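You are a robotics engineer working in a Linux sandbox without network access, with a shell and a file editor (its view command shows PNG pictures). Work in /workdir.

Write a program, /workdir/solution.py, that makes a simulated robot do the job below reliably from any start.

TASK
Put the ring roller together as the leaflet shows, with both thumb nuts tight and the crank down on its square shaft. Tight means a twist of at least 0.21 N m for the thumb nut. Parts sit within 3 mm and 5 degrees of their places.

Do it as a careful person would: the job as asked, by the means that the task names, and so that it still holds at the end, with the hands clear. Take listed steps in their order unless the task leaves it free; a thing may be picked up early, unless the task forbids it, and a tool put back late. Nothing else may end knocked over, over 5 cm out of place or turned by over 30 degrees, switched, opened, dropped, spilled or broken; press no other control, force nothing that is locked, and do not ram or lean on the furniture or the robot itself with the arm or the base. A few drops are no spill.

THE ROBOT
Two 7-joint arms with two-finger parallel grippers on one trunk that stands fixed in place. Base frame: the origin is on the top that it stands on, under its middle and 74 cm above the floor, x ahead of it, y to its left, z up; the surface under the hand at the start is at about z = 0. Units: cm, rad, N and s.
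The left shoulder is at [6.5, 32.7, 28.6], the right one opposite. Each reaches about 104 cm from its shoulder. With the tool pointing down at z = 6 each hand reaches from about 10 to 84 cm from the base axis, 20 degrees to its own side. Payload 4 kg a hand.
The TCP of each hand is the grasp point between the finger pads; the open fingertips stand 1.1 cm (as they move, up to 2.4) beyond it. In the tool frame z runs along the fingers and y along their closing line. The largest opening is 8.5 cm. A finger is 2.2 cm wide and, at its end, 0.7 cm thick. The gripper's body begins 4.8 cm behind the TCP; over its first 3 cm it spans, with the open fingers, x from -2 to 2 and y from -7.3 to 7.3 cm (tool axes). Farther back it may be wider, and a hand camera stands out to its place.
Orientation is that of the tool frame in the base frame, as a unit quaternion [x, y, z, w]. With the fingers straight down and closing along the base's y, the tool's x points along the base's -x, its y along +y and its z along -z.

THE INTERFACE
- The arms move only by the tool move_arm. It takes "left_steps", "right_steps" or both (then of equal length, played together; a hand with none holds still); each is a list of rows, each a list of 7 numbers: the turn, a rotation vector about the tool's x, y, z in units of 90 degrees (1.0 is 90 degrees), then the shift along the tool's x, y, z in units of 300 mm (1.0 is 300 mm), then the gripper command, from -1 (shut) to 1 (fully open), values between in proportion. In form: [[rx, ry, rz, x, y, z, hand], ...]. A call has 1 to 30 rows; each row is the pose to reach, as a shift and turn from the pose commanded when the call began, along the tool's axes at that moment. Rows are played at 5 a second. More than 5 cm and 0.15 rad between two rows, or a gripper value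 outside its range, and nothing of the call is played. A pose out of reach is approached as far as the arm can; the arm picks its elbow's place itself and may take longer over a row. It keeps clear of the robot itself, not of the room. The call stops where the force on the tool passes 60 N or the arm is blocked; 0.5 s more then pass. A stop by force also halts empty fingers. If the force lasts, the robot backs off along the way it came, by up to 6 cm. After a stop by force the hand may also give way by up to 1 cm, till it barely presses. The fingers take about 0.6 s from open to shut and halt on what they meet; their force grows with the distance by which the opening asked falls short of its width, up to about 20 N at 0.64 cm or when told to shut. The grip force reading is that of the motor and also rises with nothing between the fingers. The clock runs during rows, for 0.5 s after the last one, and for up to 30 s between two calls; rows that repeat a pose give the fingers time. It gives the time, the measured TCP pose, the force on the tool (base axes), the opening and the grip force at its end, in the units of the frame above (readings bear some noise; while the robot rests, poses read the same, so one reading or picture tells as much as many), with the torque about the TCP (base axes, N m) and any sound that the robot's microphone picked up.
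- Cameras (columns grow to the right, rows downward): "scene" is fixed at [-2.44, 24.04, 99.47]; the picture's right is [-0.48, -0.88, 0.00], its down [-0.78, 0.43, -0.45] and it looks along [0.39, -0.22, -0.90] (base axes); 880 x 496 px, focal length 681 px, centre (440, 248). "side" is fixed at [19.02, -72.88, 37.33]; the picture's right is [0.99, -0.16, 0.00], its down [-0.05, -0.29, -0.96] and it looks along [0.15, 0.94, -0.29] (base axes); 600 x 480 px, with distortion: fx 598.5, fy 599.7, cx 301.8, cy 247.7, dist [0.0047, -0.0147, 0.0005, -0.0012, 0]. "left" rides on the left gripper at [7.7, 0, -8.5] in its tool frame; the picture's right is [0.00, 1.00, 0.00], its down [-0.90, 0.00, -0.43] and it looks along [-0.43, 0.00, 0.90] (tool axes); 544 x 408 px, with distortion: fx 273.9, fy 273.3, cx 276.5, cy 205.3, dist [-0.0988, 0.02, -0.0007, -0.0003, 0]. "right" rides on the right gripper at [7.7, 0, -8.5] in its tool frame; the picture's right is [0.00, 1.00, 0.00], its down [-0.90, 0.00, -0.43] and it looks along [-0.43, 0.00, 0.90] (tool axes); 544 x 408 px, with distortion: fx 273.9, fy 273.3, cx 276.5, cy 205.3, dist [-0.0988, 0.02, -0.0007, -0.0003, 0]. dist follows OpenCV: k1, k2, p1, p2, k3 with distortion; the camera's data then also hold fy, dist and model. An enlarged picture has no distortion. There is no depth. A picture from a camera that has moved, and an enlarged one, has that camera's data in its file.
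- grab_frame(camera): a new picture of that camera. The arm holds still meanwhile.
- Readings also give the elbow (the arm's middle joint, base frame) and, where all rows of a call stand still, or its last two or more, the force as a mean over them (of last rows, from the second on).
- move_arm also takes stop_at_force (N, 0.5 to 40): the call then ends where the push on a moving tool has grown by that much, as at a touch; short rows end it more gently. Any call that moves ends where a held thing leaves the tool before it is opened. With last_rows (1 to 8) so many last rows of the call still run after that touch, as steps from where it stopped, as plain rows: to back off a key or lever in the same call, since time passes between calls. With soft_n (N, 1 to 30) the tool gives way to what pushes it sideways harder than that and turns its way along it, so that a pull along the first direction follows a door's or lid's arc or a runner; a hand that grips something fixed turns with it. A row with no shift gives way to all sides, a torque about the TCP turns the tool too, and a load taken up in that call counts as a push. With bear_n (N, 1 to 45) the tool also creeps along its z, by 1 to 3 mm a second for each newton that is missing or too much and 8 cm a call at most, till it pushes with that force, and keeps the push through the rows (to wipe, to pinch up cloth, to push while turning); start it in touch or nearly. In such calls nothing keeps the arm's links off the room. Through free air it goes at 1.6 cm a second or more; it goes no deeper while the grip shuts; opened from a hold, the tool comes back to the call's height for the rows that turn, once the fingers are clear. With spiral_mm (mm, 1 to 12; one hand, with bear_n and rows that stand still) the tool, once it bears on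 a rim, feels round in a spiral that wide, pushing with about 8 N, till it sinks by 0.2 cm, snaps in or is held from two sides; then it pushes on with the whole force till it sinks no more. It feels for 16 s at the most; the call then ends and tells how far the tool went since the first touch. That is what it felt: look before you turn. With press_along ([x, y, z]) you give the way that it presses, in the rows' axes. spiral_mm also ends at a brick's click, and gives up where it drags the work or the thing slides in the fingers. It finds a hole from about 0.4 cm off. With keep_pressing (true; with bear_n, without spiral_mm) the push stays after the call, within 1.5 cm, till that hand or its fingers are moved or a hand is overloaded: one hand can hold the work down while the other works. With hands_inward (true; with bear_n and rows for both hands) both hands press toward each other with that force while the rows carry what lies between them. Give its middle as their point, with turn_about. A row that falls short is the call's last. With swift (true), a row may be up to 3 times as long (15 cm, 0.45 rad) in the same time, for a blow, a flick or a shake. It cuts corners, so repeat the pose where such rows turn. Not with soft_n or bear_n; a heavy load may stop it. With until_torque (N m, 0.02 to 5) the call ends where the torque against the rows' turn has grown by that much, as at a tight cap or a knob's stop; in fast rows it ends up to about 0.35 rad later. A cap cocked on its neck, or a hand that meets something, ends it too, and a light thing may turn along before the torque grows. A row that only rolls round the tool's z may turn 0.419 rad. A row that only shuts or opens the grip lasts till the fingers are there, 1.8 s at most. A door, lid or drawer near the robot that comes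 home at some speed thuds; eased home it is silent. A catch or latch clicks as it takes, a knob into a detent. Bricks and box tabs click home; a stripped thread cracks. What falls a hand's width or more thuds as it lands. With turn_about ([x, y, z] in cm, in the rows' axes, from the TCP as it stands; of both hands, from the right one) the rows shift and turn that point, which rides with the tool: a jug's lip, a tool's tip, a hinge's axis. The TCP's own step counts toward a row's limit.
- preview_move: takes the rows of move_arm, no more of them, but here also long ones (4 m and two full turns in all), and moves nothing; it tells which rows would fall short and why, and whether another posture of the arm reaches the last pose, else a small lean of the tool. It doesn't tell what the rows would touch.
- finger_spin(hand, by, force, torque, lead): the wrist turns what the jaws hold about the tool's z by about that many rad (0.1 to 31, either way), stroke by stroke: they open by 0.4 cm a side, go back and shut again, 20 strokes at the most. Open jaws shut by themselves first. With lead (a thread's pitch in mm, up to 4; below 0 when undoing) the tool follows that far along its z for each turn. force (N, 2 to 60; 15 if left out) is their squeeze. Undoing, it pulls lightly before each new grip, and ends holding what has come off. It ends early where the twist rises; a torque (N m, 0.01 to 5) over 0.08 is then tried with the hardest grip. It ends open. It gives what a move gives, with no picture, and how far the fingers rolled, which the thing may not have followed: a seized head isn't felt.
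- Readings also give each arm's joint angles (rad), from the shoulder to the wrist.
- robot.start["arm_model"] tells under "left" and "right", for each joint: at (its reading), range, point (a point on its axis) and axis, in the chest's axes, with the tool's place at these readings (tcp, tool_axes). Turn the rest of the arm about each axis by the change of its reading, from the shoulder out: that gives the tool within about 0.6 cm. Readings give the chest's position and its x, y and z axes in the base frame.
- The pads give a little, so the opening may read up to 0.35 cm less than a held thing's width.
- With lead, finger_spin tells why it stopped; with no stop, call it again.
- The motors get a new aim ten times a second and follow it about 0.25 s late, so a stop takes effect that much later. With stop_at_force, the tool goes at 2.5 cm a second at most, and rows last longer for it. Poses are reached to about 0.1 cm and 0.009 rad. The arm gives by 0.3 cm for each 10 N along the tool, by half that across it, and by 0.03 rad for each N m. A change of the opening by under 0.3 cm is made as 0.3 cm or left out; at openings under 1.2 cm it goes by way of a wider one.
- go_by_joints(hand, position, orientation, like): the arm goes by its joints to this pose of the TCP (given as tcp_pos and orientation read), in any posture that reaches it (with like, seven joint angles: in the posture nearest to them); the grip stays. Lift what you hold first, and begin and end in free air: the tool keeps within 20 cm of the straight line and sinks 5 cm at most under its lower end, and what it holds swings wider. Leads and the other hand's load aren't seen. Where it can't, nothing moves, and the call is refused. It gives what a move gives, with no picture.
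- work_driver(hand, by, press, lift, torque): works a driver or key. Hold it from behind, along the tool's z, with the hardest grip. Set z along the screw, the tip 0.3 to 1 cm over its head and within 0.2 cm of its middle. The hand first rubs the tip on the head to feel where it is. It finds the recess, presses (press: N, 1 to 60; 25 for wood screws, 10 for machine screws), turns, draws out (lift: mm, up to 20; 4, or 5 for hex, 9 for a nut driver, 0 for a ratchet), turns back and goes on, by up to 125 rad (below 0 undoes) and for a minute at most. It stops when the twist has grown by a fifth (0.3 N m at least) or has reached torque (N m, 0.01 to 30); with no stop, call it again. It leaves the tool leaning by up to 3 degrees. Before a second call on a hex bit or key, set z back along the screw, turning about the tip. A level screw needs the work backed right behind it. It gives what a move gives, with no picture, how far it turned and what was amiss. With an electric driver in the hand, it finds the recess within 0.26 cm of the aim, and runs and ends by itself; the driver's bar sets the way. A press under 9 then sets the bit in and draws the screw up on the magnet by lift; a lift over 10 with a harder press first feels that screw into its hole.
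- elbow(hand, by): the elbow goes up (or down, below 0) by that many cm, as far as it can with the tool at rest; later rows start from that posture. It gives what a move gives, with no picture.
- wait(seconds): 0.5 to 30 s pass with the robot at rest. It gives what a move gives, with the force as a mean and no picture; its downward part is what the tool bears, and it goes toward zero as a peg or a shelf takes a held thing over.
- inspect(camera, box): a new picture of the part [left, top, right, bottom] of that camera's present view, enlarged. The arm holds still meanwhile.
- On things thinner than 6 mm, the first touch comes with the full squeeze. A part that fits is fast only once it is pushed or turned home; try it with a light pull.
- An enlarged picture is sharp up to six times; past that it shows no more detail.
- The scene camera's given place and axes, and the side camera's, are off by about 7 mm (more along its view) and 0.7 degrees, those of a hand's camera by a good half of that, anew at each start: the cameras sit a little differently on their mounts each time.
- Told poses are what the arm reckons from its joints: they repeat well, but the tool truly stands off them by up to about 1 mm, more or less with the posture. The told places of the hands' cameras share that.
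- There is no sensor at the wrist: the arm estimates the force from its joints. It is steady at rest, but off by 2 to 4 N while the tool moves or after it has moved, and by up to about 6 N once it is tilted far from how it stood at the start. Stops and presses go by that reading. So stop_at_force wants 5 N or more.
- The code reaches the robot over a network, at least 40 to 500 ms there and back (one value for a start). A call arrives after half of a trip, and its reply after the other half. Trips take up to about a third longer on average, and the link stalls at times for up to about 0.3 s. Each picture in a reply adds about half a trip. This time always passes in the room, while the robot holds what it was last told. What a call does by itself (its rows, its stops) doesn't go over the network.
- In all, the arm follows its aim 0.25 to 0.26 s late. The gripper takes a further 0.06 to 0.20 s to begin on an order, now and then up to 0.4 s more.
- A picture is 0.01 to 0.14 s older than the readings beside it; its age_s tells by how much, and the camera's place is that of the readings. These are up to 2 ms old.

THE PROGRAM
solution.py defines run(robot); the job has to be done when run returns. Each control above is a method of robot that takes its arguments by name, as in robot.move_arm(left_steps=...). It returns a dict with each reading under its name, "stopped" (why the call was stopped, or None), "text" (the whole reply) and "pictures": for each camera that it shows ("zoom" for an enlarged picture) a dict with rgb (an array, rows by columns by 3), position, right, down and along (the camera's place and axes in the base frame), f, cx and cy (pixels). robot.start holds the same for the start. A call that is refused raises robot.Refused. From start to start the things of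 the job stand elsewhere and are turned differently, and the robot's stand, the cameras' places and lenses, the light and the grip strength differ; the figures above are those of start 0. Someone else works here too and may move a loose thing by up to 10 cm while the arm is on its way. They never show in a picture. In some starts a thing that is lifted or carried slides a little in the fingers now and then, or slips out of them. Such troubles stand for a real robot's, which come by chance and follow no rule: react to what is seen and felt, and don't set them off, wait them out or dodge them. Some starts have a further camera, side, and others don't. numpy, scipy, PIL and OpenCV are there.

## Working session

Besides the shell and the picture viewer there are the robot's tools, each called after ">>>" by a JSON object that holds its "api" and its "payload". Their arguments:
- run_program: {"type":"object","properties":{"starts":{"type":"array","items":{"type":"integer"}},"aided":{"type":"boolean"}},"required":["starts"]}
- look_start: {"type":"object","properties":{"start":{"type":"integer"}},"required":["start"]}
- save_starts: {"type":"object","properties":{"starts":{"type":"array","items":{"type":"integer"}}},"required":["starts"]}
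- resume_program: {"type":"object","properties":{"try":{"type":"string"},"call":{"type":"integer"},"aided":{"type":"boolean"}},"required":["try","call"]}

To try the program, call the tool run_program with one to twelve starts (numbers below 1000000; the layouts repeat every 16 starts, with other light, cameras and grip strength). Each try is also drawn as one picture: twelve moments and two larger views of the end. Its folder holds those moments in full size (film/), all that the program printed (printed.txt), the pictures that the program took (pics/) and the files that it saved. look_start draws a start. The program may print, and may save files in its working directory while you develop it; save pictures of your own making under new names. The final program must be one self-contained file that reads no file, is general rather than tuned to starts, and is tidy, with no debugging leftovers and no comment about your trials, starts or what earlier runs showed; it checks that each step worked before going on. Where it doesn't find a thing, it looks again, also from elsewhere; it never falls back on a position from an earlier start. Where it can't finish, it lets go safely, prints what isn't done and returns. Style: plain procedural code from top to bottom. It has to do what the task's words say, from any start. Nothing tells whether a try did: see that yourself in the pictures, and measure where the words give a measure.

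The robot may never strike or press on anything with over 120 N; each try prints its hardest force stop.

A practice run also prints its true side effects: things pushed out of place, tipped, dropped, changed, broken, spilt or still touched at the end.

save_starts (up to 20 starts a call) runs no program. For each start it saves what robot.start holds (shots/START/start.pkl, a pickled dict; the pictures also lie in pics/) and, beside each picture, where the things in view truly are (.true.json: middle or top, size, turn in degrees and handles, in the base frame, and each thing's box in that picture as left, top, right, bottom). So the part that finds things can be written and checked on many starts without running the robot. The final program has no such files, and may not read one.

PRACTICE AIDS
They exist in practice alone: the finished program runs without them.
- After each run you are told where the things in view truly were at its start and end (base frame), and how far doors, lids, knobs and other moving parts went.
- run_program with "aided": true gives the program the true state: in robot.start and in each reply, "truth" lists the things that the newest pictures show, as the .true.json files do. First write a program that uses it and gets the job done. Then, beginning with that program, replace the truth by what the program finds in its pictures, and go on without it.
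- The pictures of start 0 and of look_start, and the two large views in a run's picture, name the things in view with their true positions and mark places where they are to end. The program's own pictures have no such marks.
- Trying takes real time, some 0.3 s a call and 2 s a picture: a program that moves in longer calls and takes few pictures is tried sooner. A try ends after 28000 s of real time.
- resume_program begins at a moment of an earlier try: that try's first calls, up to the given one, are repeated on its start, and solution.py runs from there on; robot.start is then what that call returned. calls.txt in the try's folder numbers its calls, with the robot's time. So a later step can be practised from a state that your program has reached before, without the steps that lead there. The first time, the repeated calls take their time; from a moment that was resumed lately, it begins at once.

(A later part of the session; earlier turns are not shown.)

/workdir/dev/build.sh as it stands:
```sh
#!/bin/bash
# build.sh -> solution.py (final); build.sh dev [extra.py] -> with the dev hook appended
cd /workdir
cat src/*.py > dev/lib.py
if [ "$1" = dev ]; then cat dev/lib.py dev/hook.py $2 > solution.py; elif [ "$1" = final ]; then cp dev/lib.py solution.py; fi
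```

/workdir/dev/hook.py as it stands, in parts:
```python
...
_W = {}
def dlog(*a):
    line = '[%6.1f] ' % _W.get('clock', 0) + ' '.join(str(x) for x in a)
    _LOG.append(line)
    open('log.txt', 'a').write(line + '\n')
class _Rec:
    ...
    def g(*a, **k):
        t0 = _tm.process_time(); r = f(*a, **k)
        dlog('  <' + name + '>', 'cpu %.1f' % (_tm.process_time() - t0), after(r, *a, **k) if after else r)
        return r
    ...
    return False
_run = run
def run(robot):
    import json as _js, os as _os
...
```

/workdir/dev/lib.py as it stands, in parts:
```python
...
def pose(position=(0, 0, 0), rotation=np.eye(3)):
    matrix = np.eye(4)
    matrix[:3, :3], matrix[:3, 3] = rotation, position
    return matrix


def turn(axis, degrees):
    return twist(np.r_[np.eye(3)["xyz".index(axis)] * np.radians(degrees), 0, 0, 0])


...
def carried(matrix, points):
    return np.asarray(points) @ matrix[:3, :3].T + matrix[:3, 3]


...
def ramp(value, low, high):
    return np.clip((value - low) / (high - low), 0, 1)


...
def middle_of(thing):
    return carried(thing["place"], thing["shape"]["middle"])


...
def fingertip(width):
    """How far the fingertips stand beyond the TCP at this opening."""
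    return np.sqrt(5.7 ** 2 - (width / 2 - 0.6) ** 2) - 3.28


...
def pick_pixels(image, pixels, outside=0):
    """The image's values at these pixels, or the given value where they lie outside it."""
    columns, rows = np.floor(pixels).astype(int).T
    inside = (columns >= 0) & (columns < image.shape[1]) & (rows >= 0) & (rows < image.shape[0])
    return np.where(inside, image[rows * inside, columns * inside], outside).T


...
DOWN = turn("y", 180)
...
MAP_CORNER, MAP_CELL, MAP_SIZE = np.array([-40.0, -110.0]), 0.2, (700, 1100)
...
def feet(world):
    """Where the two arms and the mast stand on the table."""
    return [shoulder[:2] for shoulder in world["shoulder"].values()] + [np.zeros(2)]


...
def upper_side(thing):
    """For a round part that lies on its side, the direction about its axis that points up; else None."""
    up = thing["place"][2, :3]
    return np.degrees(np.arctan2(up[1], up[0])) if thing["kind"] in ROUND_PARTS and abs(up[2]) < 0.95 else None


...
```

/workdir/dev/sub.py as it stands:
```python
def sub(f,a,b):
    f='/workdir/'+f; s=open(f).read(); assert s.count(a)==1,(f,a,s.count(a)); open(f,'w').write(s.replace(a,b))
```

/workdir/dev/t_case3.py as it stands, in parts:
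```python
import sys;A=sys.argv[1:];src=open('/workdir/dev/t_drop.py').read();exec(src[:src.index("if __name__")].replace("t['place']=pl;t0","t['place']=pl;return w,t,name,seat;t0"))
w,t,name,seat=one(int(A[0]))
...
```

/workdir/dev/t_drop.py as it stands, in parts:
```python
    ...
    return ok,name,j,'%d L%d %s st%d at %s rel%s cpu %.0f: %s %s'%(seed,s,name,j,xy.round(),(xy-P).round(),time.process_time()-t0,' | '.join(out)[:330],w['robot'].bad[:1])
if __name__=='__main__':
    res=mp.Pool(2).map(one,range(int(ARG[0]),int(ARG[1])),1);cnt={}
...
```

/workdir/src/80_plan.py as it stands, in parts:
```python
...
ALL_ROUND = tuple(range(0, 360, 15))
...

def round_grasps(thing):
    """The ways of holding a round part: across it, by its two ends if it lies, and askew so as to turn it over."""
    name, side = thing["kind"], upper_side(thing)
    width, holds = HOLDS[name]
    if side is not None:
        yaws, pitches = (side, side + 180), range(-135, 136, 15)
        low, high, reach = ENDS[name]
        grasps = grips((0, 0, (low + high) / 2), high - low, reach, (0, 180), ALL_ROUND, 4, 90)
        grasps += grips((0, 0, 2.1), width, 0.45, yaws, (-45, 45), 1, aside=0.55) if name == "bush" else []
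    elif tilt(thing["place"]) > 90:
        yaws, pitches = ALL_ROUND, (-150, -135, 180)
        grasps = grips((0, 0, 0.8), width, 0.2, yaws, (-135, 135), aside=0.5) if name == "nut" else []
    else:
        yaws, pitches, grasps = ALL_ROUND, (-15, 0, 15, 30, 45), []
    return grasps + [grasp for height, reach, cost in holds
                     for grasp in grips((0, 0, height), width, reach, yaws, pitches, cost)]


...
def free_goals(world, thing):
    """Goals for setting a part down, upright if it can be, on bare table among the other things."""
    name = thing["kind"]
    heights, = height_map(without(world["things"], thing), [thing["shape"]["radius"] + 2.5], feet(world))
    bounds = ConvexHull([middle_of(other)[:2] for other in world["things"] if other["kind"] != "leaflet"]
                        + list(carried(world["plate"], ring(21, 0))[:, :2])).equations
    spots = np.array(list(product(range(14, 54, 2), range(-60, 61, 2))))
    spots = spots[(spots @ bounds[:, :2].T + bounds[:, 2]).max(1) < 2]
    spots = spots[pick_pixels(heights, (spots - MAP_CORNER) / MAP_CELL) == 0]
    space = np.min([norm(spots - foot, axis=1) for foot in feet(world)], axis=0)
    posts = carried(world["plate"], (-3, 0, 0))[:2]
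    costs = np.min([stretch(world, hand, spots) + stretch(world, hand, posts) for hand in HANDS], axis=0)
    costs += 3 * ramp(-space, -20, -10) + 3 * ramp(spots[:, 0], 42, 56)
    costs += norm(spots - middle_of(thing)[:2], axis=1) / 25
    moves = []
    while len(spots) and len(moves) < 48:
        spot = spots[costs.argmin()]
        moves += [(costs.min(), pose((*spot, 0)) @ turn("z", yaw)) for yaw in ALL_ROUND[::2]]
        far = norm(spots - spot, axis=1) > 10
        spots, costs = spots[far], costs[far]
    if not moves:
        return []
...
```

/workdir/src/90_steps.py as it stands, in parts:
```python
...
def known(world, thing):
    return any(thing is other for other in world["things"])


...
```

```bash
cd /workdir && python - <<'E'
import sys; sys.path.insert(0,'dev')
from sub import sub
sub('src/80_plan.py','''def round_grasps(thing):
''','''def slanting_grasps(thing):
    """Grasps from straight above at any heading, for a lying part that has no room round it for the usual ones."""
    grasps = []
    for yaw, aside in product(ALL_ROUND, (-0.8, 0, 0.8)):
        tool = inv(thing["place"]) @ pose(middle_of(thing)) @ turn("z", yaw) @ DOWN
        across = carried(inv(tool), thing["shape"]["corners"])[:, 1]
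        width, middle = round(np.ptp(across), 1), (across.min() + across.max()) / 2
        grasps.append(dict(tool=tool @ pose((aside, middle, 0.5 - fingertip(width))), width=width, cost=8 + abs(aside)))
    return grasps


def round_grasps(thing):
''')
sub('src/80_plan.py','''ALL_ROUND, 4, 90)
''','''ALL_ROUND, 4, 90) + slanting_grasps(thing)
''')
sub('src/80_plan.py','''    spots = spots[pick_pixels(heights, (spots - MAP_CORNER) / MAP_CELL) == 0]
    space = np.min([norm(spots - foot, axis=1) for foot in feet(world)], axis=0)
''','''    gaps = pick_pixels(cv2.distanceTransform(np.uint8(heights == 0), cv2.DIST_L2, 5), (spots - MAP_CORNER) / MAP_CELL)
    spots, gaps = spots[gaps > 0], gaps[gaps > 0] * MAP_CELL
    space = np.min([norm(spots - foot, axis=1) for foot in feet(world)], axis=0)
''')
sub('src/80_plan.py','''3 * ramp(spots[:, 0], 42, 56)
''','''3 * ramp(spots[:, 0], 42, 56) + 3 * ramp(-gaps, -6, 0)
''')
E
dev/build.sh dev; awk 'length>120' src/*.py; cat > dev/t_some.py <<'E'
import sys;A=sys.argv[1:];src=open('/workdir/dev/t_drop.py').read();exec(src[:src.index("if __name__")])
for ok,n,j,l in mp.Pool(2).map(one,map(int,A),1): print('OK ' if ok else 'BAD',l)
E
time python dev/t_some.py 5 17 28 43 159 132 157 168 172 184 123 | cut -c1-330
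```

```text
OK  5 L10 nut st1 at [36. 11.] rel[ 9. 10.] cpu 5: nut[36 11]/r c40.7 t0/0 o1.4 ASIDE[33 22] t90 | nut[32 22]/r c7.8 t45/45 o2.0 ASIDE[32 22] t0 | nut/r c0.9 t0/0 o2.0 []
OK  17 L11 nut st1 at [29. 13.] rel[ -2. -13.] cpu 5: nut[29 13]/r c41.5 t0/0 o1.4 ASIDE[21  4] t90 | nut[20  4]/r c9.0 t45/45 o2.0 ASIDE[20  4] t0 | nut/r c0.6 t0/0 o2.0 []
OK  28 L10 nut st1 at [18.  5.] rel[-9.  4.] cpu 6: nut[18  5]/r c41.2 t0/0 o2.0 ASIDE[23 22] t90 | nut[24 22]/l c9.0 t45/45 o2.0 ASIDE[ 22 -20] t0 | nut/l c0.9 t0/0 o2.0 []
OK  43 L8 nut st1 at [30. 19.] rel[-1. 13.] cpu 6: nut[30 19]/r c40.7 t0/0 o1.4 ASIDE[23 26] t90 | nut[24 26]/r c7.6 t45/45 o2.0 ASIDE[38 28] t0 | nut/r c1.3 t0/0 o2.0 []
BAD 159 L14 nut st1 at [ 17. -30.] rel[-2. -4.] cpu 1:  []
OK  132 L13 bush st1 at [29.  9.] rel[-2. 13.] cpu 3: bush[29  9]/r c44.5 t0/0 o1.4 ASIDE[41 16] t99 | bush[40 14]/l c11.3 t54/45 o2.0 []
OK  157 L0 bush st1 at [49. 12.] rel[18.  6.] cpu 3: bush[49 12]/r c43.4 t0/0 o1.4 ASIDE[39 30] t99 | bush[40 28]/r c10.0 t54/45 o2.0 []
BAD 168 L6 bush st1 at [ 7. -2.] rel[-24.  -7.] cpu 53: bridge/l c2.4 t0/0 o2.0 ASIDE[ 19 -12] t0 | bridge/l c2.3 t0/0 o2.0 ASIDE[ 19 -12] t0 | bridge/l c2.3 t0/0 o2.0 ASIDE[ 19 -12] t0 | bridge/l c2.3 t0/0 o2.0 ASIDE[ 19 -12] t0 | bridge/l c2.3 t0/0 o2.0 ASIDE[ 19 -12] t0 | bridge/l c2.3 t0/0 o2.0 ASIDE[ 19 -12] t0 | bridge/l c
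OK  172 L5 bush st1 at [22. 25.] rel[-9.  9.] cpu 3: bush[22 25]/r c43.8 t0/0 o2.0 ASIDE[18  9] t99 | bush[16 10]/r c11.2 t54/45 o2.0 []
OK  184 L5 bush st1 at [22. 23.] rel[-9.  7.] cpu 3: bush[22 23]/r c44.8 t0/0 o1.4 ASIDE[18 10] t99 | bush[16 10]/r c11.2 t54/45 o2.0 []
OK  123 L0 nut st2 at [22. 20.] rel[-9. 14.] cpu 6: nut[22 20]/l c31.1 t45/45 o0.9 ASIDE[ 15 -12] t90 | nut[ 16 -12]/l c7.7 t45/45 o2.0 ASIDE[ 16 -12] t0 | nut/l c0.9 t0/0 o2.0 ['LIMIT[-1.47  0.66  2.78 -0.21  0.37 -1.55]']
real	1m9.691s
user	1m32.928s
sys	0m1.285s
```

```bash
cd /workdir && python - <<'E'
import sys; sys.path.insert(0,'dev')
from sub import sub
sub('dev/hook.py','''_run = run
''','''_gf, _co = grasps_for, close_on
def grasps_for(thing):
    if _W['cfg'].get('slant', 0) > 0 and upper_side(thing) is not None and known(_W['world'], thing):
        return [g for g in slanting_grasps(thing) if .45 < abs(g['tool'][2, 1]) < .89]
    return _gf(thing)
def close_on(world, thing, plan):
    if upper_side(thing) is not None and _W['cfg'].get('slant', 0) > 0: _W['cfg']['slant'] -= 1; dlog('!!! SLANT', plan['width'])
    return _co(world, thing, plan)
_run = run
''')
E
echo '{"resume":"022_start107/w_229.pkl","quick":1,"until":8,"slant":2}' > dev/cfg.json; dev/build.sh dev; grep -l "t9[0-9] \|t10[0-9] " runs/0{16,18,19,20,21,22}_*/log.txt; grep -h "best_plan.* bush.*tilt" runs/0{16,18,22}_*/log.txt | grep -v "tilt 0/0" | head
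```

```text
runs/016_start83/log.txt
runs/016_start84/log.txt
runs/016_start89/log.txt
runs/016_start90/log.txt
runs/018_start64/log.txt
runs/018_start66/log.txt
runs/018_start67/log.txt
runs/018_start68/log.txt
runs/018_start70/log.txt
runs/018_start77/log.txt
runs/019_start77/log.txt
runs/020_start70/log.txt
runs/021_start70/log.txt
runs/022_start102/log.txt
runs/022_start103/log.txt
runs/022_start104/log.txt
runs/022_start107/log.txt
runs/022_start108/log.txt
runs/022_start109/log.txt
runs/022_start110/log.txt
runs/022_start111/log.txt
runs/022_start96/log.txt
runs/022_start97/log.txt
runs/022_start98/log.txt
[  83.2]   <best_plan> cpu 0.1 bush right c5.4 open4.0 w2.0 g[ 0.2  -0.2   3.17] tilt 15/15 goal[28.22 -8.66  2.  ] t0 h30
[  83.2]   <best_plan> cpu 0.1 bush right c5.4 open4.0 w2.0 g[ 0.2  -0.2   3.17] tilt 15/15 goal[28.22 -8.66  2.  ] t0 h30
[  94.9]   <best_plan> cpu 0.1 bush right c4.7 open3.4 w2.0 g[ 0.25 -0.14  3.17] tilt 15/15 goal[28.22 -8.66  2.  ] t0 h15
[  65.1]   <best_plan> cpu 0.1 bush left c4.4 open4.0 w2.0 g[0.28 0.07 3.17] tilt 15/15 goal[28.28 20.61  2.  ] t0 h-45
[  65.1]   <best_plan> cpu 0.1 bush left c4.4 open4.0 w2.0 g[0.28 0.07 3.17] tilt 15/15 goal[28.28 20.61  2.  ] t0 h-45
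[  73.5]   <best_plan> cpu 0.1 bush left c3.6 open4.0 w2.0 g[0.28 0.07 3.17] tilt 15/15 goal[28.28 20.61  2.  ] t0 h-45
[  90.4]   <best_plan> cpu 0.2 bush left c4.0 open4.0 w2.0 g[0.14 0.25 3.17] tilt 15/15 goal[28.31 11.61  2.  ] t0 h-105
[  90.4]   <best_plan> cpu 0.2 bush left c4.0 open4.0 w2.0 g[0.14 0.25 3.17] tilt 15/15 goal[28.31 11.61  2.  ] t0 h-105
[  94.5]   <best_plan> cpu 0.2 bush left c3.9 open4.0 w2.0 g[0.07 0.28 3.17] tilt 15/15 goal[28.31 11.61  2.  ] t0 h-120
[  62.9]   <best_plan> cpu 0.3 bush left c4.8 open4.0 w2.0 g[0.25 0.14 3.17] tilt 15/15 goal[23.19  5.59  2.  ] t0 h-90
```

>>> {"api": "resume_program", "payload": {"try": "022_start107", "call": 229}}

```text
start 107: the program ran to its end; ended at 672 s after 73 calls; force stops 0; side effects: none; picture: runs/030_start107/film.png
truly, at the start (base frame, cm): bronze bush middle [11.6, 26.4, 1.8], turned 102.0 degrees; grooved roller middle [9.4, 48.1, 1.5], turned 73.0 degrees; bronze bush middle [44.9, 20.3, 1.8], turned -54.0 degrees; grooved roller middle [32.2, 50.9, 1.5], turned 17.0 degrees; knurled drive roller middle [31.1, 7.0, 4.5], turned 18.0 degrees; bridge plate middle [16.0, 5.3, 0.5], turned 67.0 degrees; crank middle [44.5, 3.2, 3.6], turned 59.0 degrees; thumb nut middle [23.7, 63.5, 0.8], turned -105.0 degrees; thumb nut middle [46.1, 25.8, 0.8], turned -101.0 degrees; crank rest middle [42.5, 0.7, 1.8], turned -85.0 degrees; leaflet middle [64.4, 28.6, 13.3], turned -87.0 degrees; roller rest middle [27.5, -9.0, 1.1], turned -90.0 degrees
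truly, at the end (base frame, cm): grooved roller middle [28.1, 21.5, 3.8], turned 74.0 degrees; grooved roller middle [28.2, 30.5, 3.8], turned -13.0 degrees; knurled drive roller middle [34.6, 26.0, 5.0], turned 0.0 degrees; bridge plate middle [31.6, 26.0, 6.0], turned -90.0 degrees; crank middle [44.5, 3.2, 3.6], turned 59.0 degrees; thumb nut middle [28.2, 30.5, 7.2], turned -93.0 degrees; thumb nut middle [28.2, 21.5, 8.1], turned -159.0 degrees
step 7 nut call 232 clock 506.7
Not done: fit a crank, turn the crank as shown
clock 672.0 real 380
```

```bash
cd /workdir && grep -E "SLANT|<close_on>|<best_plan>|<measure_held>|<settle>|<confirm>|<pick>|<set_down>" runs/030_start107/log.txt | cut -c1-200
```

```text
[ 506.7]   <settle> explain bush[48.95 28.64  1.75] t0 h-1 q0.40 s1.00
[ 506.7]   <settle> explain nut[48.81 28.42  0.75] t0 h-0 q0.70 s1.00
[ 506.7]   <best_plan> cpu 0.1 nut left c3.6 open5.0 w3.0 g[0.   0.   2.55] tilt 0/0 goal[28.16 21.47  6.5 ] t0 h-15
[ 506.7]   <best_plan> cpu 0.1 nut left c3.6 open5.0 w3.0 g[0.   0.   2.55] tilt 0/0 goal[28.16 21.47  6.5 ] t0 h-15
[ 513.2]   <settle> notice nut[48.83 28.51  0.76] t180 h-4 q0.77 s1.00
[ 513.2]   <best_plan> cpu 0.0 None
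[ 513.2]   <pick> cpu 1.5 False
[ 513.2]   <best_plan> cpu 0.0 None
[ 513.2]   <best_plan> cpu 0.4 nut right c30.6 open3.9 w3.0 g[ 0.    1.17 -1.07] tilt 45/45 goal[13.35 14.38  1.5 ] t90 h60
[ 513.2]   <best_plan> cpu 0.4 nut right c30.6 open3.9 w3.0 g[ 0.    1.17 -1.07] tilt 45/45 goal[13.35 14.38  1.5 ] t90 h60
[ 527.6]   <settle> notice nut[48.74 28.48  0.76] t180 h-6 q0.85 s1.00
[ 527.6]   <best_plan> cpu 0.3 nut right c29.7 open3.9 w3.0 g[ 0.    1.17 -1.07] tilt 45/45 goal[13.35 14.38  1.5 ] t90 h60
[ 536.5]   <close_on> cpu 0.0 True
[ 536.5]   <pick> cpu 2.9 True
[ 536.5]   <best_plan> cpu 0.0 nut right c27.7 open8.5 w3.0 g[ 0.    1.17 -1.07] tilt 45/45 goal[13.35 14.38  1.5 ] t90 h60
[ 544.5]   <measure_held> True change in tool frame [-0.01  0.3  -0.02 -0.05 -0.1  -0.14] [0.92 0.92 0.92]
[ 551.4]   <settle> notice nut[14.05 13.91  1.55] t90 h60 q0.75 s1.00
[ 551.4]   <settle> explain roller[50.49 13.3   1.49] t0 h-2 q0.45 s0.63
[ 551.4]   <settle> explain drive[24.59 18.84  4.44] t0 h45 q0.41 s0.42
[ 551.4]   <settle> explain drive[45.79 14.96  2.49] t90 h-140 q0.45 s0.30
[ 551.4]   <settle> explain drive[47.74 15.89  2.5 ] t90 h-48 q0.45 s0.37
[ 551.4]   <settle> explain drive[46.33 14.41  3.88] t86 h-116 q0.45 s0.58
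[ 551.4]   <set_down> cpu 5.0 None
[ 551.4]   <best_plan> cpu 0.0 None
[ 551.4]   <best_plan> cpu 0.0 nut right c40.5 open5.1 w3.1 g[0.08 1.84 0.79] tilt 0/0 goal[13.35 14.38  1.5 ] t90 h60
[ 551.4]   <best_plan> cpu 0.0 nut right c40.5 open5.1 w3.1 g[0.08 1.84 0.79] tilt 0/0 goal[13.35 14.38  1.5 ] t90 h60
[ 560.4]   <settle> notice nut[13.98 13.92  1.5 ] t90 h60 q0.78 s1.00
[ 560.4]   <best_plan> cpu 0.0 nut right c40.3 open5.1 w3.1 g[0.09 1.84 0.79] tilt 0/0 goal[13.35 14.37  1.5 ] t90 h60
[ 560.4] !!! SLANT 3.1
[ 567.3]   <close_on> cpu 0.0 True
[ 567.3]   <pick> cpu 1.1 True
[ 567.3]   <best_plan> cpu 0.0 nut right c32.2 open8.5 w3.1 g[0.09 1.84 0.79] tilt 0/0 goal[13.35 14.37  1.5 ] t90 h61
[ 569.4]   <measure_held> True change in tool frame [ 0.02  0.09 -0.58  0.04 -0.11 -0.09] [0.9  0.91 0.91]
[ 576.5]   <settle> notice nut[14.16 14.21  1.5 ] t90 h61 q0.76 s1.00
[ 576.5]   <set_down> cpu 0.8 None
[ 576.5]   <best_plan> cpu 0.0 None
[ 576.5]   <best_plan> cpu 0.0 nut right c40.3 open5.1 w3.1 g[0.09 1.84 0.79] tilt 0/0 goal[13.35 14.37  1.5 ] t90 h61
[ 576.5]   <best_plan> cpu 0.0 nut right c40.3 open5.1 w3.1 g[0.09 1.84 0.79] tilt 0/0 goal[13.35 14.37  1.5 ] t90 h61
[ 579.6]   <settle> notice nut[14.16 14.21  1.5 ] t90 h61 q0.80 s1.00
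[ 579.6]   <best_plan> cpu 0.0 nut right c40.3 open5.1 w3.1 g[0.09 1.84 0.79] tilt 0/0 goal[13.35 14.37  1.5 ] t90 h61
[ 579.6] !!! SLANT 3.1
[ 586.0]   <close_on> cpu 0.0 True
[ 586.0]   <pick> cpu 1.1 True
[ 586.0]   <best_plan> cpu 0.0 nut right c32.2 open8.5 w3.1 g[0.09 1.84 0.79] tilt 0/0 goal[13.35 14.37  1.51] t90 h61
[ 588.0]   <measure_held> True change in tool frame [-0.21 -0.78 -0.25  0.01 -0.08 -0.04] [0.87 0.9  0.9 ]
[ 595.1]   <settle> notice nut[13.92 13.84  1.5 ] t90 h61 q0.75 s1.00
[ 595.1]   <set_down> cpu 0.8 None
[ 595.1]   <best_plan> cpu 0.0 None
[ 595.1]   <best_plan> cpu 0.1 nut right c9.0 open5.0 w3.0 g[0.   1.48 2.58] tilt 45/45 goal[14. 14.  0.] t0 h60
[ 595.1]   <best_plan> cpu 0.1 nut right c9.0 open5.0 w3.0 g[0.   1.48 2.58] tilt 45/45 goal[14. 14.  0.] t0 h60
[ 602.5]   <settle> notice nut[13.83 13.95  1.54] t90 h62 q0.81 s1.00
[ 602.5]   <settle> explain roller[-7.94 19.22  1.5 ] t0 h-6 q0.44 s0.63
[ 602.5]   <settle> explain drive[-0.61 16.95  4.45] t0 h45 q0.50 s0.31
[ 602.5]   <settle> explain roller[-3.72 18.18  3.03] t79 h16 q0.49 s0.46
[ 602.5]   <settle> explain drive[-1.85 16.92  2.5 ] t90 h-12 q0.45 s0.57
[ 602.5]   <settle> explain roller[ 1.61 14.58  3.8 ] t68 h111 q0.44 s0.37
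[ 602.5]   <settle> explain roller[-7.95 26.11  1.5 ] t0 h2 q0.44 s0.77
[ 602.5]   <settle> explain drive[ 8.17 17.33  6.66] t4 h69 q0.54 s0.34
[ 602.5]   <settle> explain drive[-1.35 22.62  3.6 ] t98 h-177 q0.50 s0.59
[ 602.5]   <settle> explain drive[-7.19 26.38  2.5 ] t90 h-136 q0.42 s0.65
[ 602.5]   <settle> explain roller[-2.09 23.04  3.64] t89 h48 q0.50 s0.50
[ 602.5]   <settle> explain roller[-5.23 22.65  2.5 ] t90 h66 q0.42 s0.63
[ 602.5]   <settle> explain roller[-6.29 18.46  1.91] t2 h-1 q0.50 s0.56
[ 602.5]   <settle> explain roller[-0.77 16.46  3.55] t86 h50 q0.52 s0.41
[ 602.5]   <settle> explain drive[-1.78 16.61  2.49] t90 h8 q0.49 s0.58
[ 602.5]   <settle> explain drive[-5.87 18.67  2.5 ] t90 h30 q0.43 s0.53
[ 602.5]   <settle> explain drive[-3.86 30.96  2.49] t90 h-38 q0.43 s0.59
[ 602.5]   <settle> explain roller[-6.9  32.69  2.49] t90 h49 q0.41 s0.50
[ 602.5]   <best_plan> cpu 0.1 nut right c8.7 open5.0 w3.0 g[0.   1.48 2.58] tilt 45/45 goal[14. 14.  0.] t0 h60
[ 613.9]   <close_on> cpu 0.0 True
[ 613.9]   <pick> cpu 5.8 True
[ 613.9]   <best_plan> cpu 0.0 nut right c7.7 open8.5 w3.0 g[0.   1.48 2.58] tilt 45/45 goal[14. 14.  0.] t0 h60
[ 621.7]   <best_plan> cpu 0.0 nut right c21.9 open8.5 w3.0 g[0.   1.48 2.58] tilt 43/45 goal[14. 14.  0.] t0 h-90
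[ 630.8]   <measure_held> True change in tool frame [-0.09  6.69 -0.29  0.37 -0.08  0.29] [0.24 0.94 0.94]
[ 637.9]   <settle> notice nut[13.92 14.1   0.76] t0 h-92 q0.78 s1.00
[ 637.9]   <set_down> cpu 1.1 None
[ 637.9]   <best_plan> cpu 0.1 nut right c1.0 open5.0 w3.0 g[-0.   -0.    2.55] tilt 0/0 goal[28.16 21.47  6.5 ] t0 h-105
[ 637.9]   <best_plan> cpu 0.1 nut right c1.0 open5.0 w3.0 g[-0.   -0.    2.55] tilt 0/0 goal[28.16 21.47  6.5 ] t0 h-105
[ 641.8]   <settle> notice nut[13.89 14.08  0.76] t0 h-90 q0.86 s1.00
[ 641.8]   <best_plan> cpu 0.1 nut right c0.9 open5.0 w3.0 g[-0.   -0.    2.55] tilt 0/0 goal[28.16 21.47  6.5 ] t0 h-105
[ 648.4]   <close_on> cpu 0.0 True
[ 648.4]   <pick> cpu 0.5 True
[ 651.5]   <measure_held> True change in tool frame [-0.04 -0.05  0.01  0.01 -0.08 -0.08] [0.88 0.89 0.89]
[ 657.0]   <measure_held> True change in tool frame [-0.03 -0.04  0.01  0.01 -0.02 -0.03] [0.85 0.85 0.85]
[ 662.7]   <confirm> cpu 0.3 (True, 'nut[28.16 21.47  8.08] t0 h-102 q0.88 s1.00')
[ 662.7]   <set_down> cpu 0.0 None
```

View /workdir/runs/030_start107/film.png

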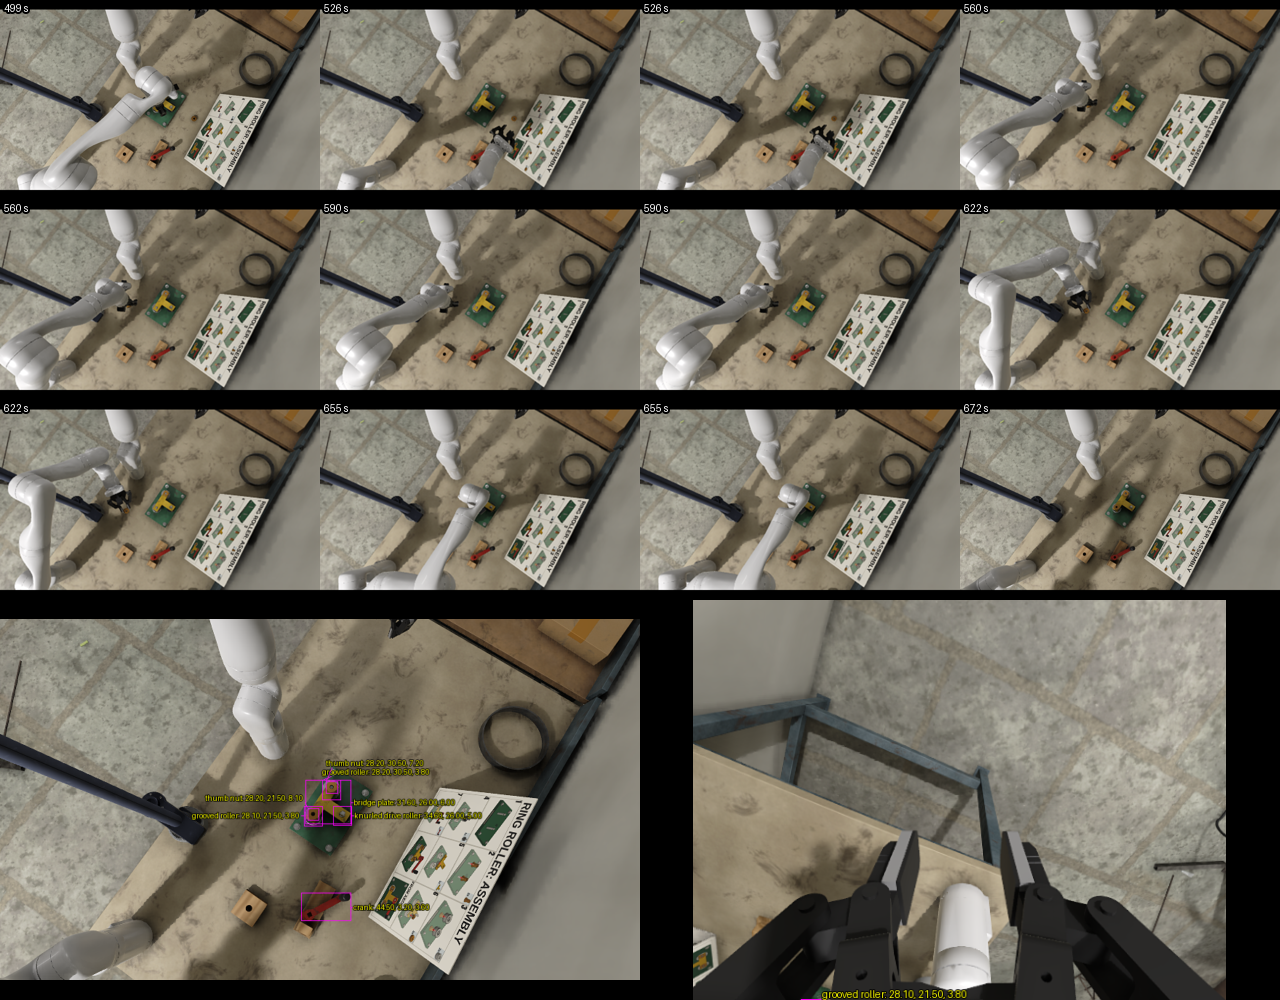

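```bash
cd /workdir && awk '/613.9\]/,/637.9\]/' runs/030_start107/log.txt | cut -c1-330
```

```text
[ 613.9] #274 move_arm right 1  p [15.39, 13.05, 3.07] w 3.0 F [0.1, 1.3, 0.2] Mz 0.26 q [ 0.8  0.9 -0.1  1.8 -1.   0.9 -0.5]  
[ 613.9]   <close_on> cpu 0.0 True
[ 613.9]   <pick> cpu 5.8 True
[ 613.9]   <best_plan> cpu 0.0 nut right c7.7 open8.5 w3.0 g[0.   1.48 2.58] tilt 45/45 goal[14. 14.  0.] t0 h60
[ 620.4] #275 move_arm right 18  p [14.03, 11.99, 8.18] w 2.92 F [1.0, -2.8, -0.9] Mz 0.16 q [ 1.8  1.   0.1  1.4  0.5  1.4 -2.4]  right hand out of reach, approached as far as the arm can: row 17 (row 17: the arm would meet the robot's body; short by 0.9 cm and 0.035 rad)
[ 621.7] #276 move_arm right 1  p [14.04, 11.95, 8.18] w 2.92 F [1.9, -2.4, -0.6] Mz 0.06 q [ 1.8  1.   0.1  1.4  0.5  1.4 -2.4]  
[ 621.7]   <best_plan> cpu 0.0 nut right c21.9 open8.5 w3.0 g[0.   1.48 2.58] tilt 43/45 goal[14. 14.  0.] t0 h-90
[ 627.2] #277 move_arm right 22  p [11.41, 3.9, 7.45] w 2.92 F [-0.5, -2.0, 2.2] Mz 0.06 q [ 0.8  1.1 -0.9  1.5  0.4  1.4  0.1]  
[ 630.8] #278 move_arm right 13  p [15.49, 13.98, 5.51] w 2.92 F [-0.8, -0.6, 1.0] Mz 0.08 q [ 0.4  1.5 -1.4  1.4  0.7  1.3  1.5]  
[ 630.8] #279 inspect {'camera': 'right', 'box': [205, 203, 342, 305]}
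[ 630.8]   <measure_held> True change in tool frame [-0.09  6.69 -0.29  0.37 -0.08  0.29] [0.24 0.94 0.94]
[ 633.0] #280 move_arm right 1 {'stop_at_force': 8} p [15.94, 14.11, 4.63] w 2.92 F [0.7, -0.9, 0.6] Mz 0.02 q [ 0.5  1.5 -1.4  1.4  0.8  1.2  1.5]  
[ 634.8] #281 move_arm right 1 {'stop_at_force': 8} p [15.91, 14.11, 2.75] w 2.92 F [0.4, -1.1, 3.6] Mz 0.07 q [ 0.5  1.5 -1.3  1.4  0.8  1.2  1.5]  
[ 636.2] #282 move_arm right 1  p [15.92, 14.1, 2.51] w 3.96 F [1.2, -1.9, 0.2] Mz 0.04 q [ 0.5  1.5 -1.3  1.4  0.8  1.2  1.5]  
[ 637.9] #283 move_arm right 3  p [20.22, 14.03, 8.1] w 3.96 F [0.3, 0.0, 0.4] Mz 0.09 q [ 0.4  1.4 -1.4  1.3  0.7  1.4  1.5]  
```

```bash
cd /workdir && echo '{}' > dev/cfg.json && dev/build.sh dev && (python dev/t_logic.py 0 1 2 3 4 5 6 7 > /tmp/l1 2>&1 & python dev/t_logic.py 8 9 10 11 12 13 14 15 > /tmp/l2 2>&1; wait); cat /tmp/l1 /tmp/l2 | sed 's/ c[0-9.]* t0\/0 o2.0//g' | cut -c1-250; python dev/t_drop.py 200 400 2>&1 | grep -v '^OK' | cut -c1-260
```

```text
0 cpu 11 rows 695 bush/l c3.7 t15/15 o2.0 | bush/l | roller/r | roller/r | drive[18 -2]/r ASIDE[35 26] t90 | drive[38 30]/l c9.4 t45/45 o2.0 yaw-150 | bridge/l | nut/l | nut/r | crank[ 42 -18]/r c9.0 t30/30 o2.0 w2.3 yaw-60 | crank/r w1.8 yaw-90 | tu
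1 cpu 5 rows 521 bush/r c2.9 t15/15 o2.0 | bush/r | roller/r | roller/r | drive/l yaw0 | bridge/l | nut/l | nut/l | crank/l c4.3 t20/15 o2.0 w1.8 yaw-90 | turn True []
2 cpu 6 rows 532 bush/r c4.2 t15/15 o2.0 | bush/r | roller/r c2.1 t15/15 o2.0 | roller/l | drive/l yaw0 | bridge/l | nut/l | nut/l | crank/r c2.2 t6/15 o2.0 w1.8 yaw-90 | turn True []
3 cpu 8 rows 724 bush/r c3.9 t15/15 o2.0 | bush/l | roller/l | roller/r | drive/r yaw-90 | bridge/l | nut/l | nut/r | crank/l c2.7 t3/15 o2.0 w1.8 yaw-90 | turn True []
4 cpu 9 rows 531 bush/r | bush/r | roller/r | roller/r | drive/l yaw180 | bridge/l | nut/l | nut/l | crank/l c2.6 t3/15 o2.0 w1.8 yaw-90 | turn True []
5 cpu 10 rows 572 bush/r | bush/r | roller[11 45]/r c6.8 t30/30 o0.9 | roller/r | drive/r yaw180 | bridge/r | nut[28 51]/l | nut[27 42]/l c5.2 t15/15 o2.0 ASIDE[20 -4] t0 | nut/l | crank[35 23]/l c9.1 t29/30 o2.0 w2.3 yaw-90 | turn True []
6 cpu 17 rows 762 bush/r | bush/r | roller/r c2.4 t15/15 o2.0 | roller/r | drive/l yaw-90 | bridge/l | nut[33 36]/l | nut/r c3.1 t15/15 o2.0 ASIDE[38 28] t0 | nut/r | crank[ 42 -11]/l c24.4 t1/1 o2.0 w0.8 ASIDE[ 14 -21] t91 | crank[ 18 -16]/l c13.6 t
7 cpu 7 rows 732 bush/l | bush/l c3.9 t15/15 o2.0 | roller/l | roller/l | drive[ 28 -42]/r c9.2 t45/45 o2.0 yaw135 | bridge/l | nut/r | nut/r | crank/l c1.2 t13/0 o2.0 w1.8 yaw-135 | crank/r w1.8 yaw-90 | turn True []
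8 cpu 6 rows 688 bush/r | bush/l c3.8 t15/15 o2.0 | roller/r | roller/l | drive/r yaw0 | bridge/l | nut/l | nut/r c2.7 t0/0 o1.4 | crank[39 -6]/r c8.6 t33/30 o2.0 w2.3 yaw-90 | turn True []
9 cpu 7 rows 604 bush/l c3.8 t15/15 o2.0 | bush/l c3.7 t15/15 o2.0 | roller/r c2.2 t15/15 o2.0 | roller/l c2.4 t15/15 o2.0 | drive/l yaw0 | bridge/r | nut/r | nut[31 43]/l | crank/l c2.2 t1/15 o2.0 w1.8 yaw-90 | turn True []
10 cpu 9 rows 626 bush/r | bush/r | roller/r | roller/r | drive/l yaw180 | bridge/l | nut/l | nut/r c3.7 t15/15 o2.0 ASIDE[24 22] t0 | nut/r | crank/r c2.1 t2/15 o2.0 w1.8 yaw-90 | turn True []
11 cpu 8 rows 744 bush[12 26]/r c4.7 t15/15 o1.4 | bush/r | roller[ 9 48]/r c5.4 t30/30 o1.4 | roller/l c2.3 t15/15 o2.0 | drive/r yaw0 | bridge/r | nut[24 63]/l ASIDE[30  6] t0 | nut/r | nut/r | crank/l c3.9 t6/15 o1.4 w1.8 yaw-90 | turn True []
12 cpu 11 rows 672 bush/r | bush/r | roller/r | roller/r | drive/r c2.1 t15/15 o2.0 yaw0 | crank[ 17 -20]/l c8.5 t11/14 o2.0 w1.8 ASIDE[29 25] t14 | bridge/l | nut/r | nut[ 4 23]/r c4.8 t15/15 o2.0 ASIDE[18 22] t0 | nut/r | crank/r c1.4 t1/15 o2.0 w1
13 cpu 18 rows 802 bush/l | bush/l c3.6 t15/15 o2.0 | roller/l | roller/r | drive/l yaw-90 | bridge/l | nut/r | nut/r | crank[ 42 -15]/r c25.9 t4/1 o1.4 w0.8 ASIDE[35 12] t91 | crank[36 18]/l c13.6 t46/47 o2.0 w2.3 ASIDE[31 23] t14 | crank/r c1.4 t14
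14 cpu 11 rows 750 bush[ 38 -53]/l c7.8 t45/45 o2.0 | bush/l | roller/l c4.0 t30/30 o2.0 | roller/r c3.4 t15/15 o2.0 | drive/l c2.1 t15/15 o2.0 yaw180 | bridge/l | nut[ 13 -56]/r c5.0 t15/15 o2.0 ASIDE[ 36 -14] t0 | nut/r c4.2 t15/15 o2.0 ASIDE[30 -4
15 cpu 10 rows 756 bush/r | bush/r | roller/l c2.2 t15/15 o2.0 | roller/l | drive[ 31 -30]/r c7.9 t45/45 o2.0 yaw150 | crank[22 -1]/r c4.9 t5/1 o2.0 w1.8 ASIDE[ 8 14] t14 | bridge/l | nut[26 50]/l | nut/l | crank/r c1.5 t1/15 o2.0 w1.8 yaw-120 | cran
{('bush', 1): '59/59', ('crank', 1): '7/7', ('crank', 2): '4/4', ('crank', 3): '11/11', ('drive', 1): '14/14', ('nut', 1): '33/33', ('nut', 2): '38/38', ('roller', 1): '34/34'}
```

```bash
cd /workdir && grep -c "FAILED\|turn False" /tmp/l1 /tmp/l2; cat dev/cfg.json
```

```text
/tmp/l1:0
/tmp/l2:0
{}
```

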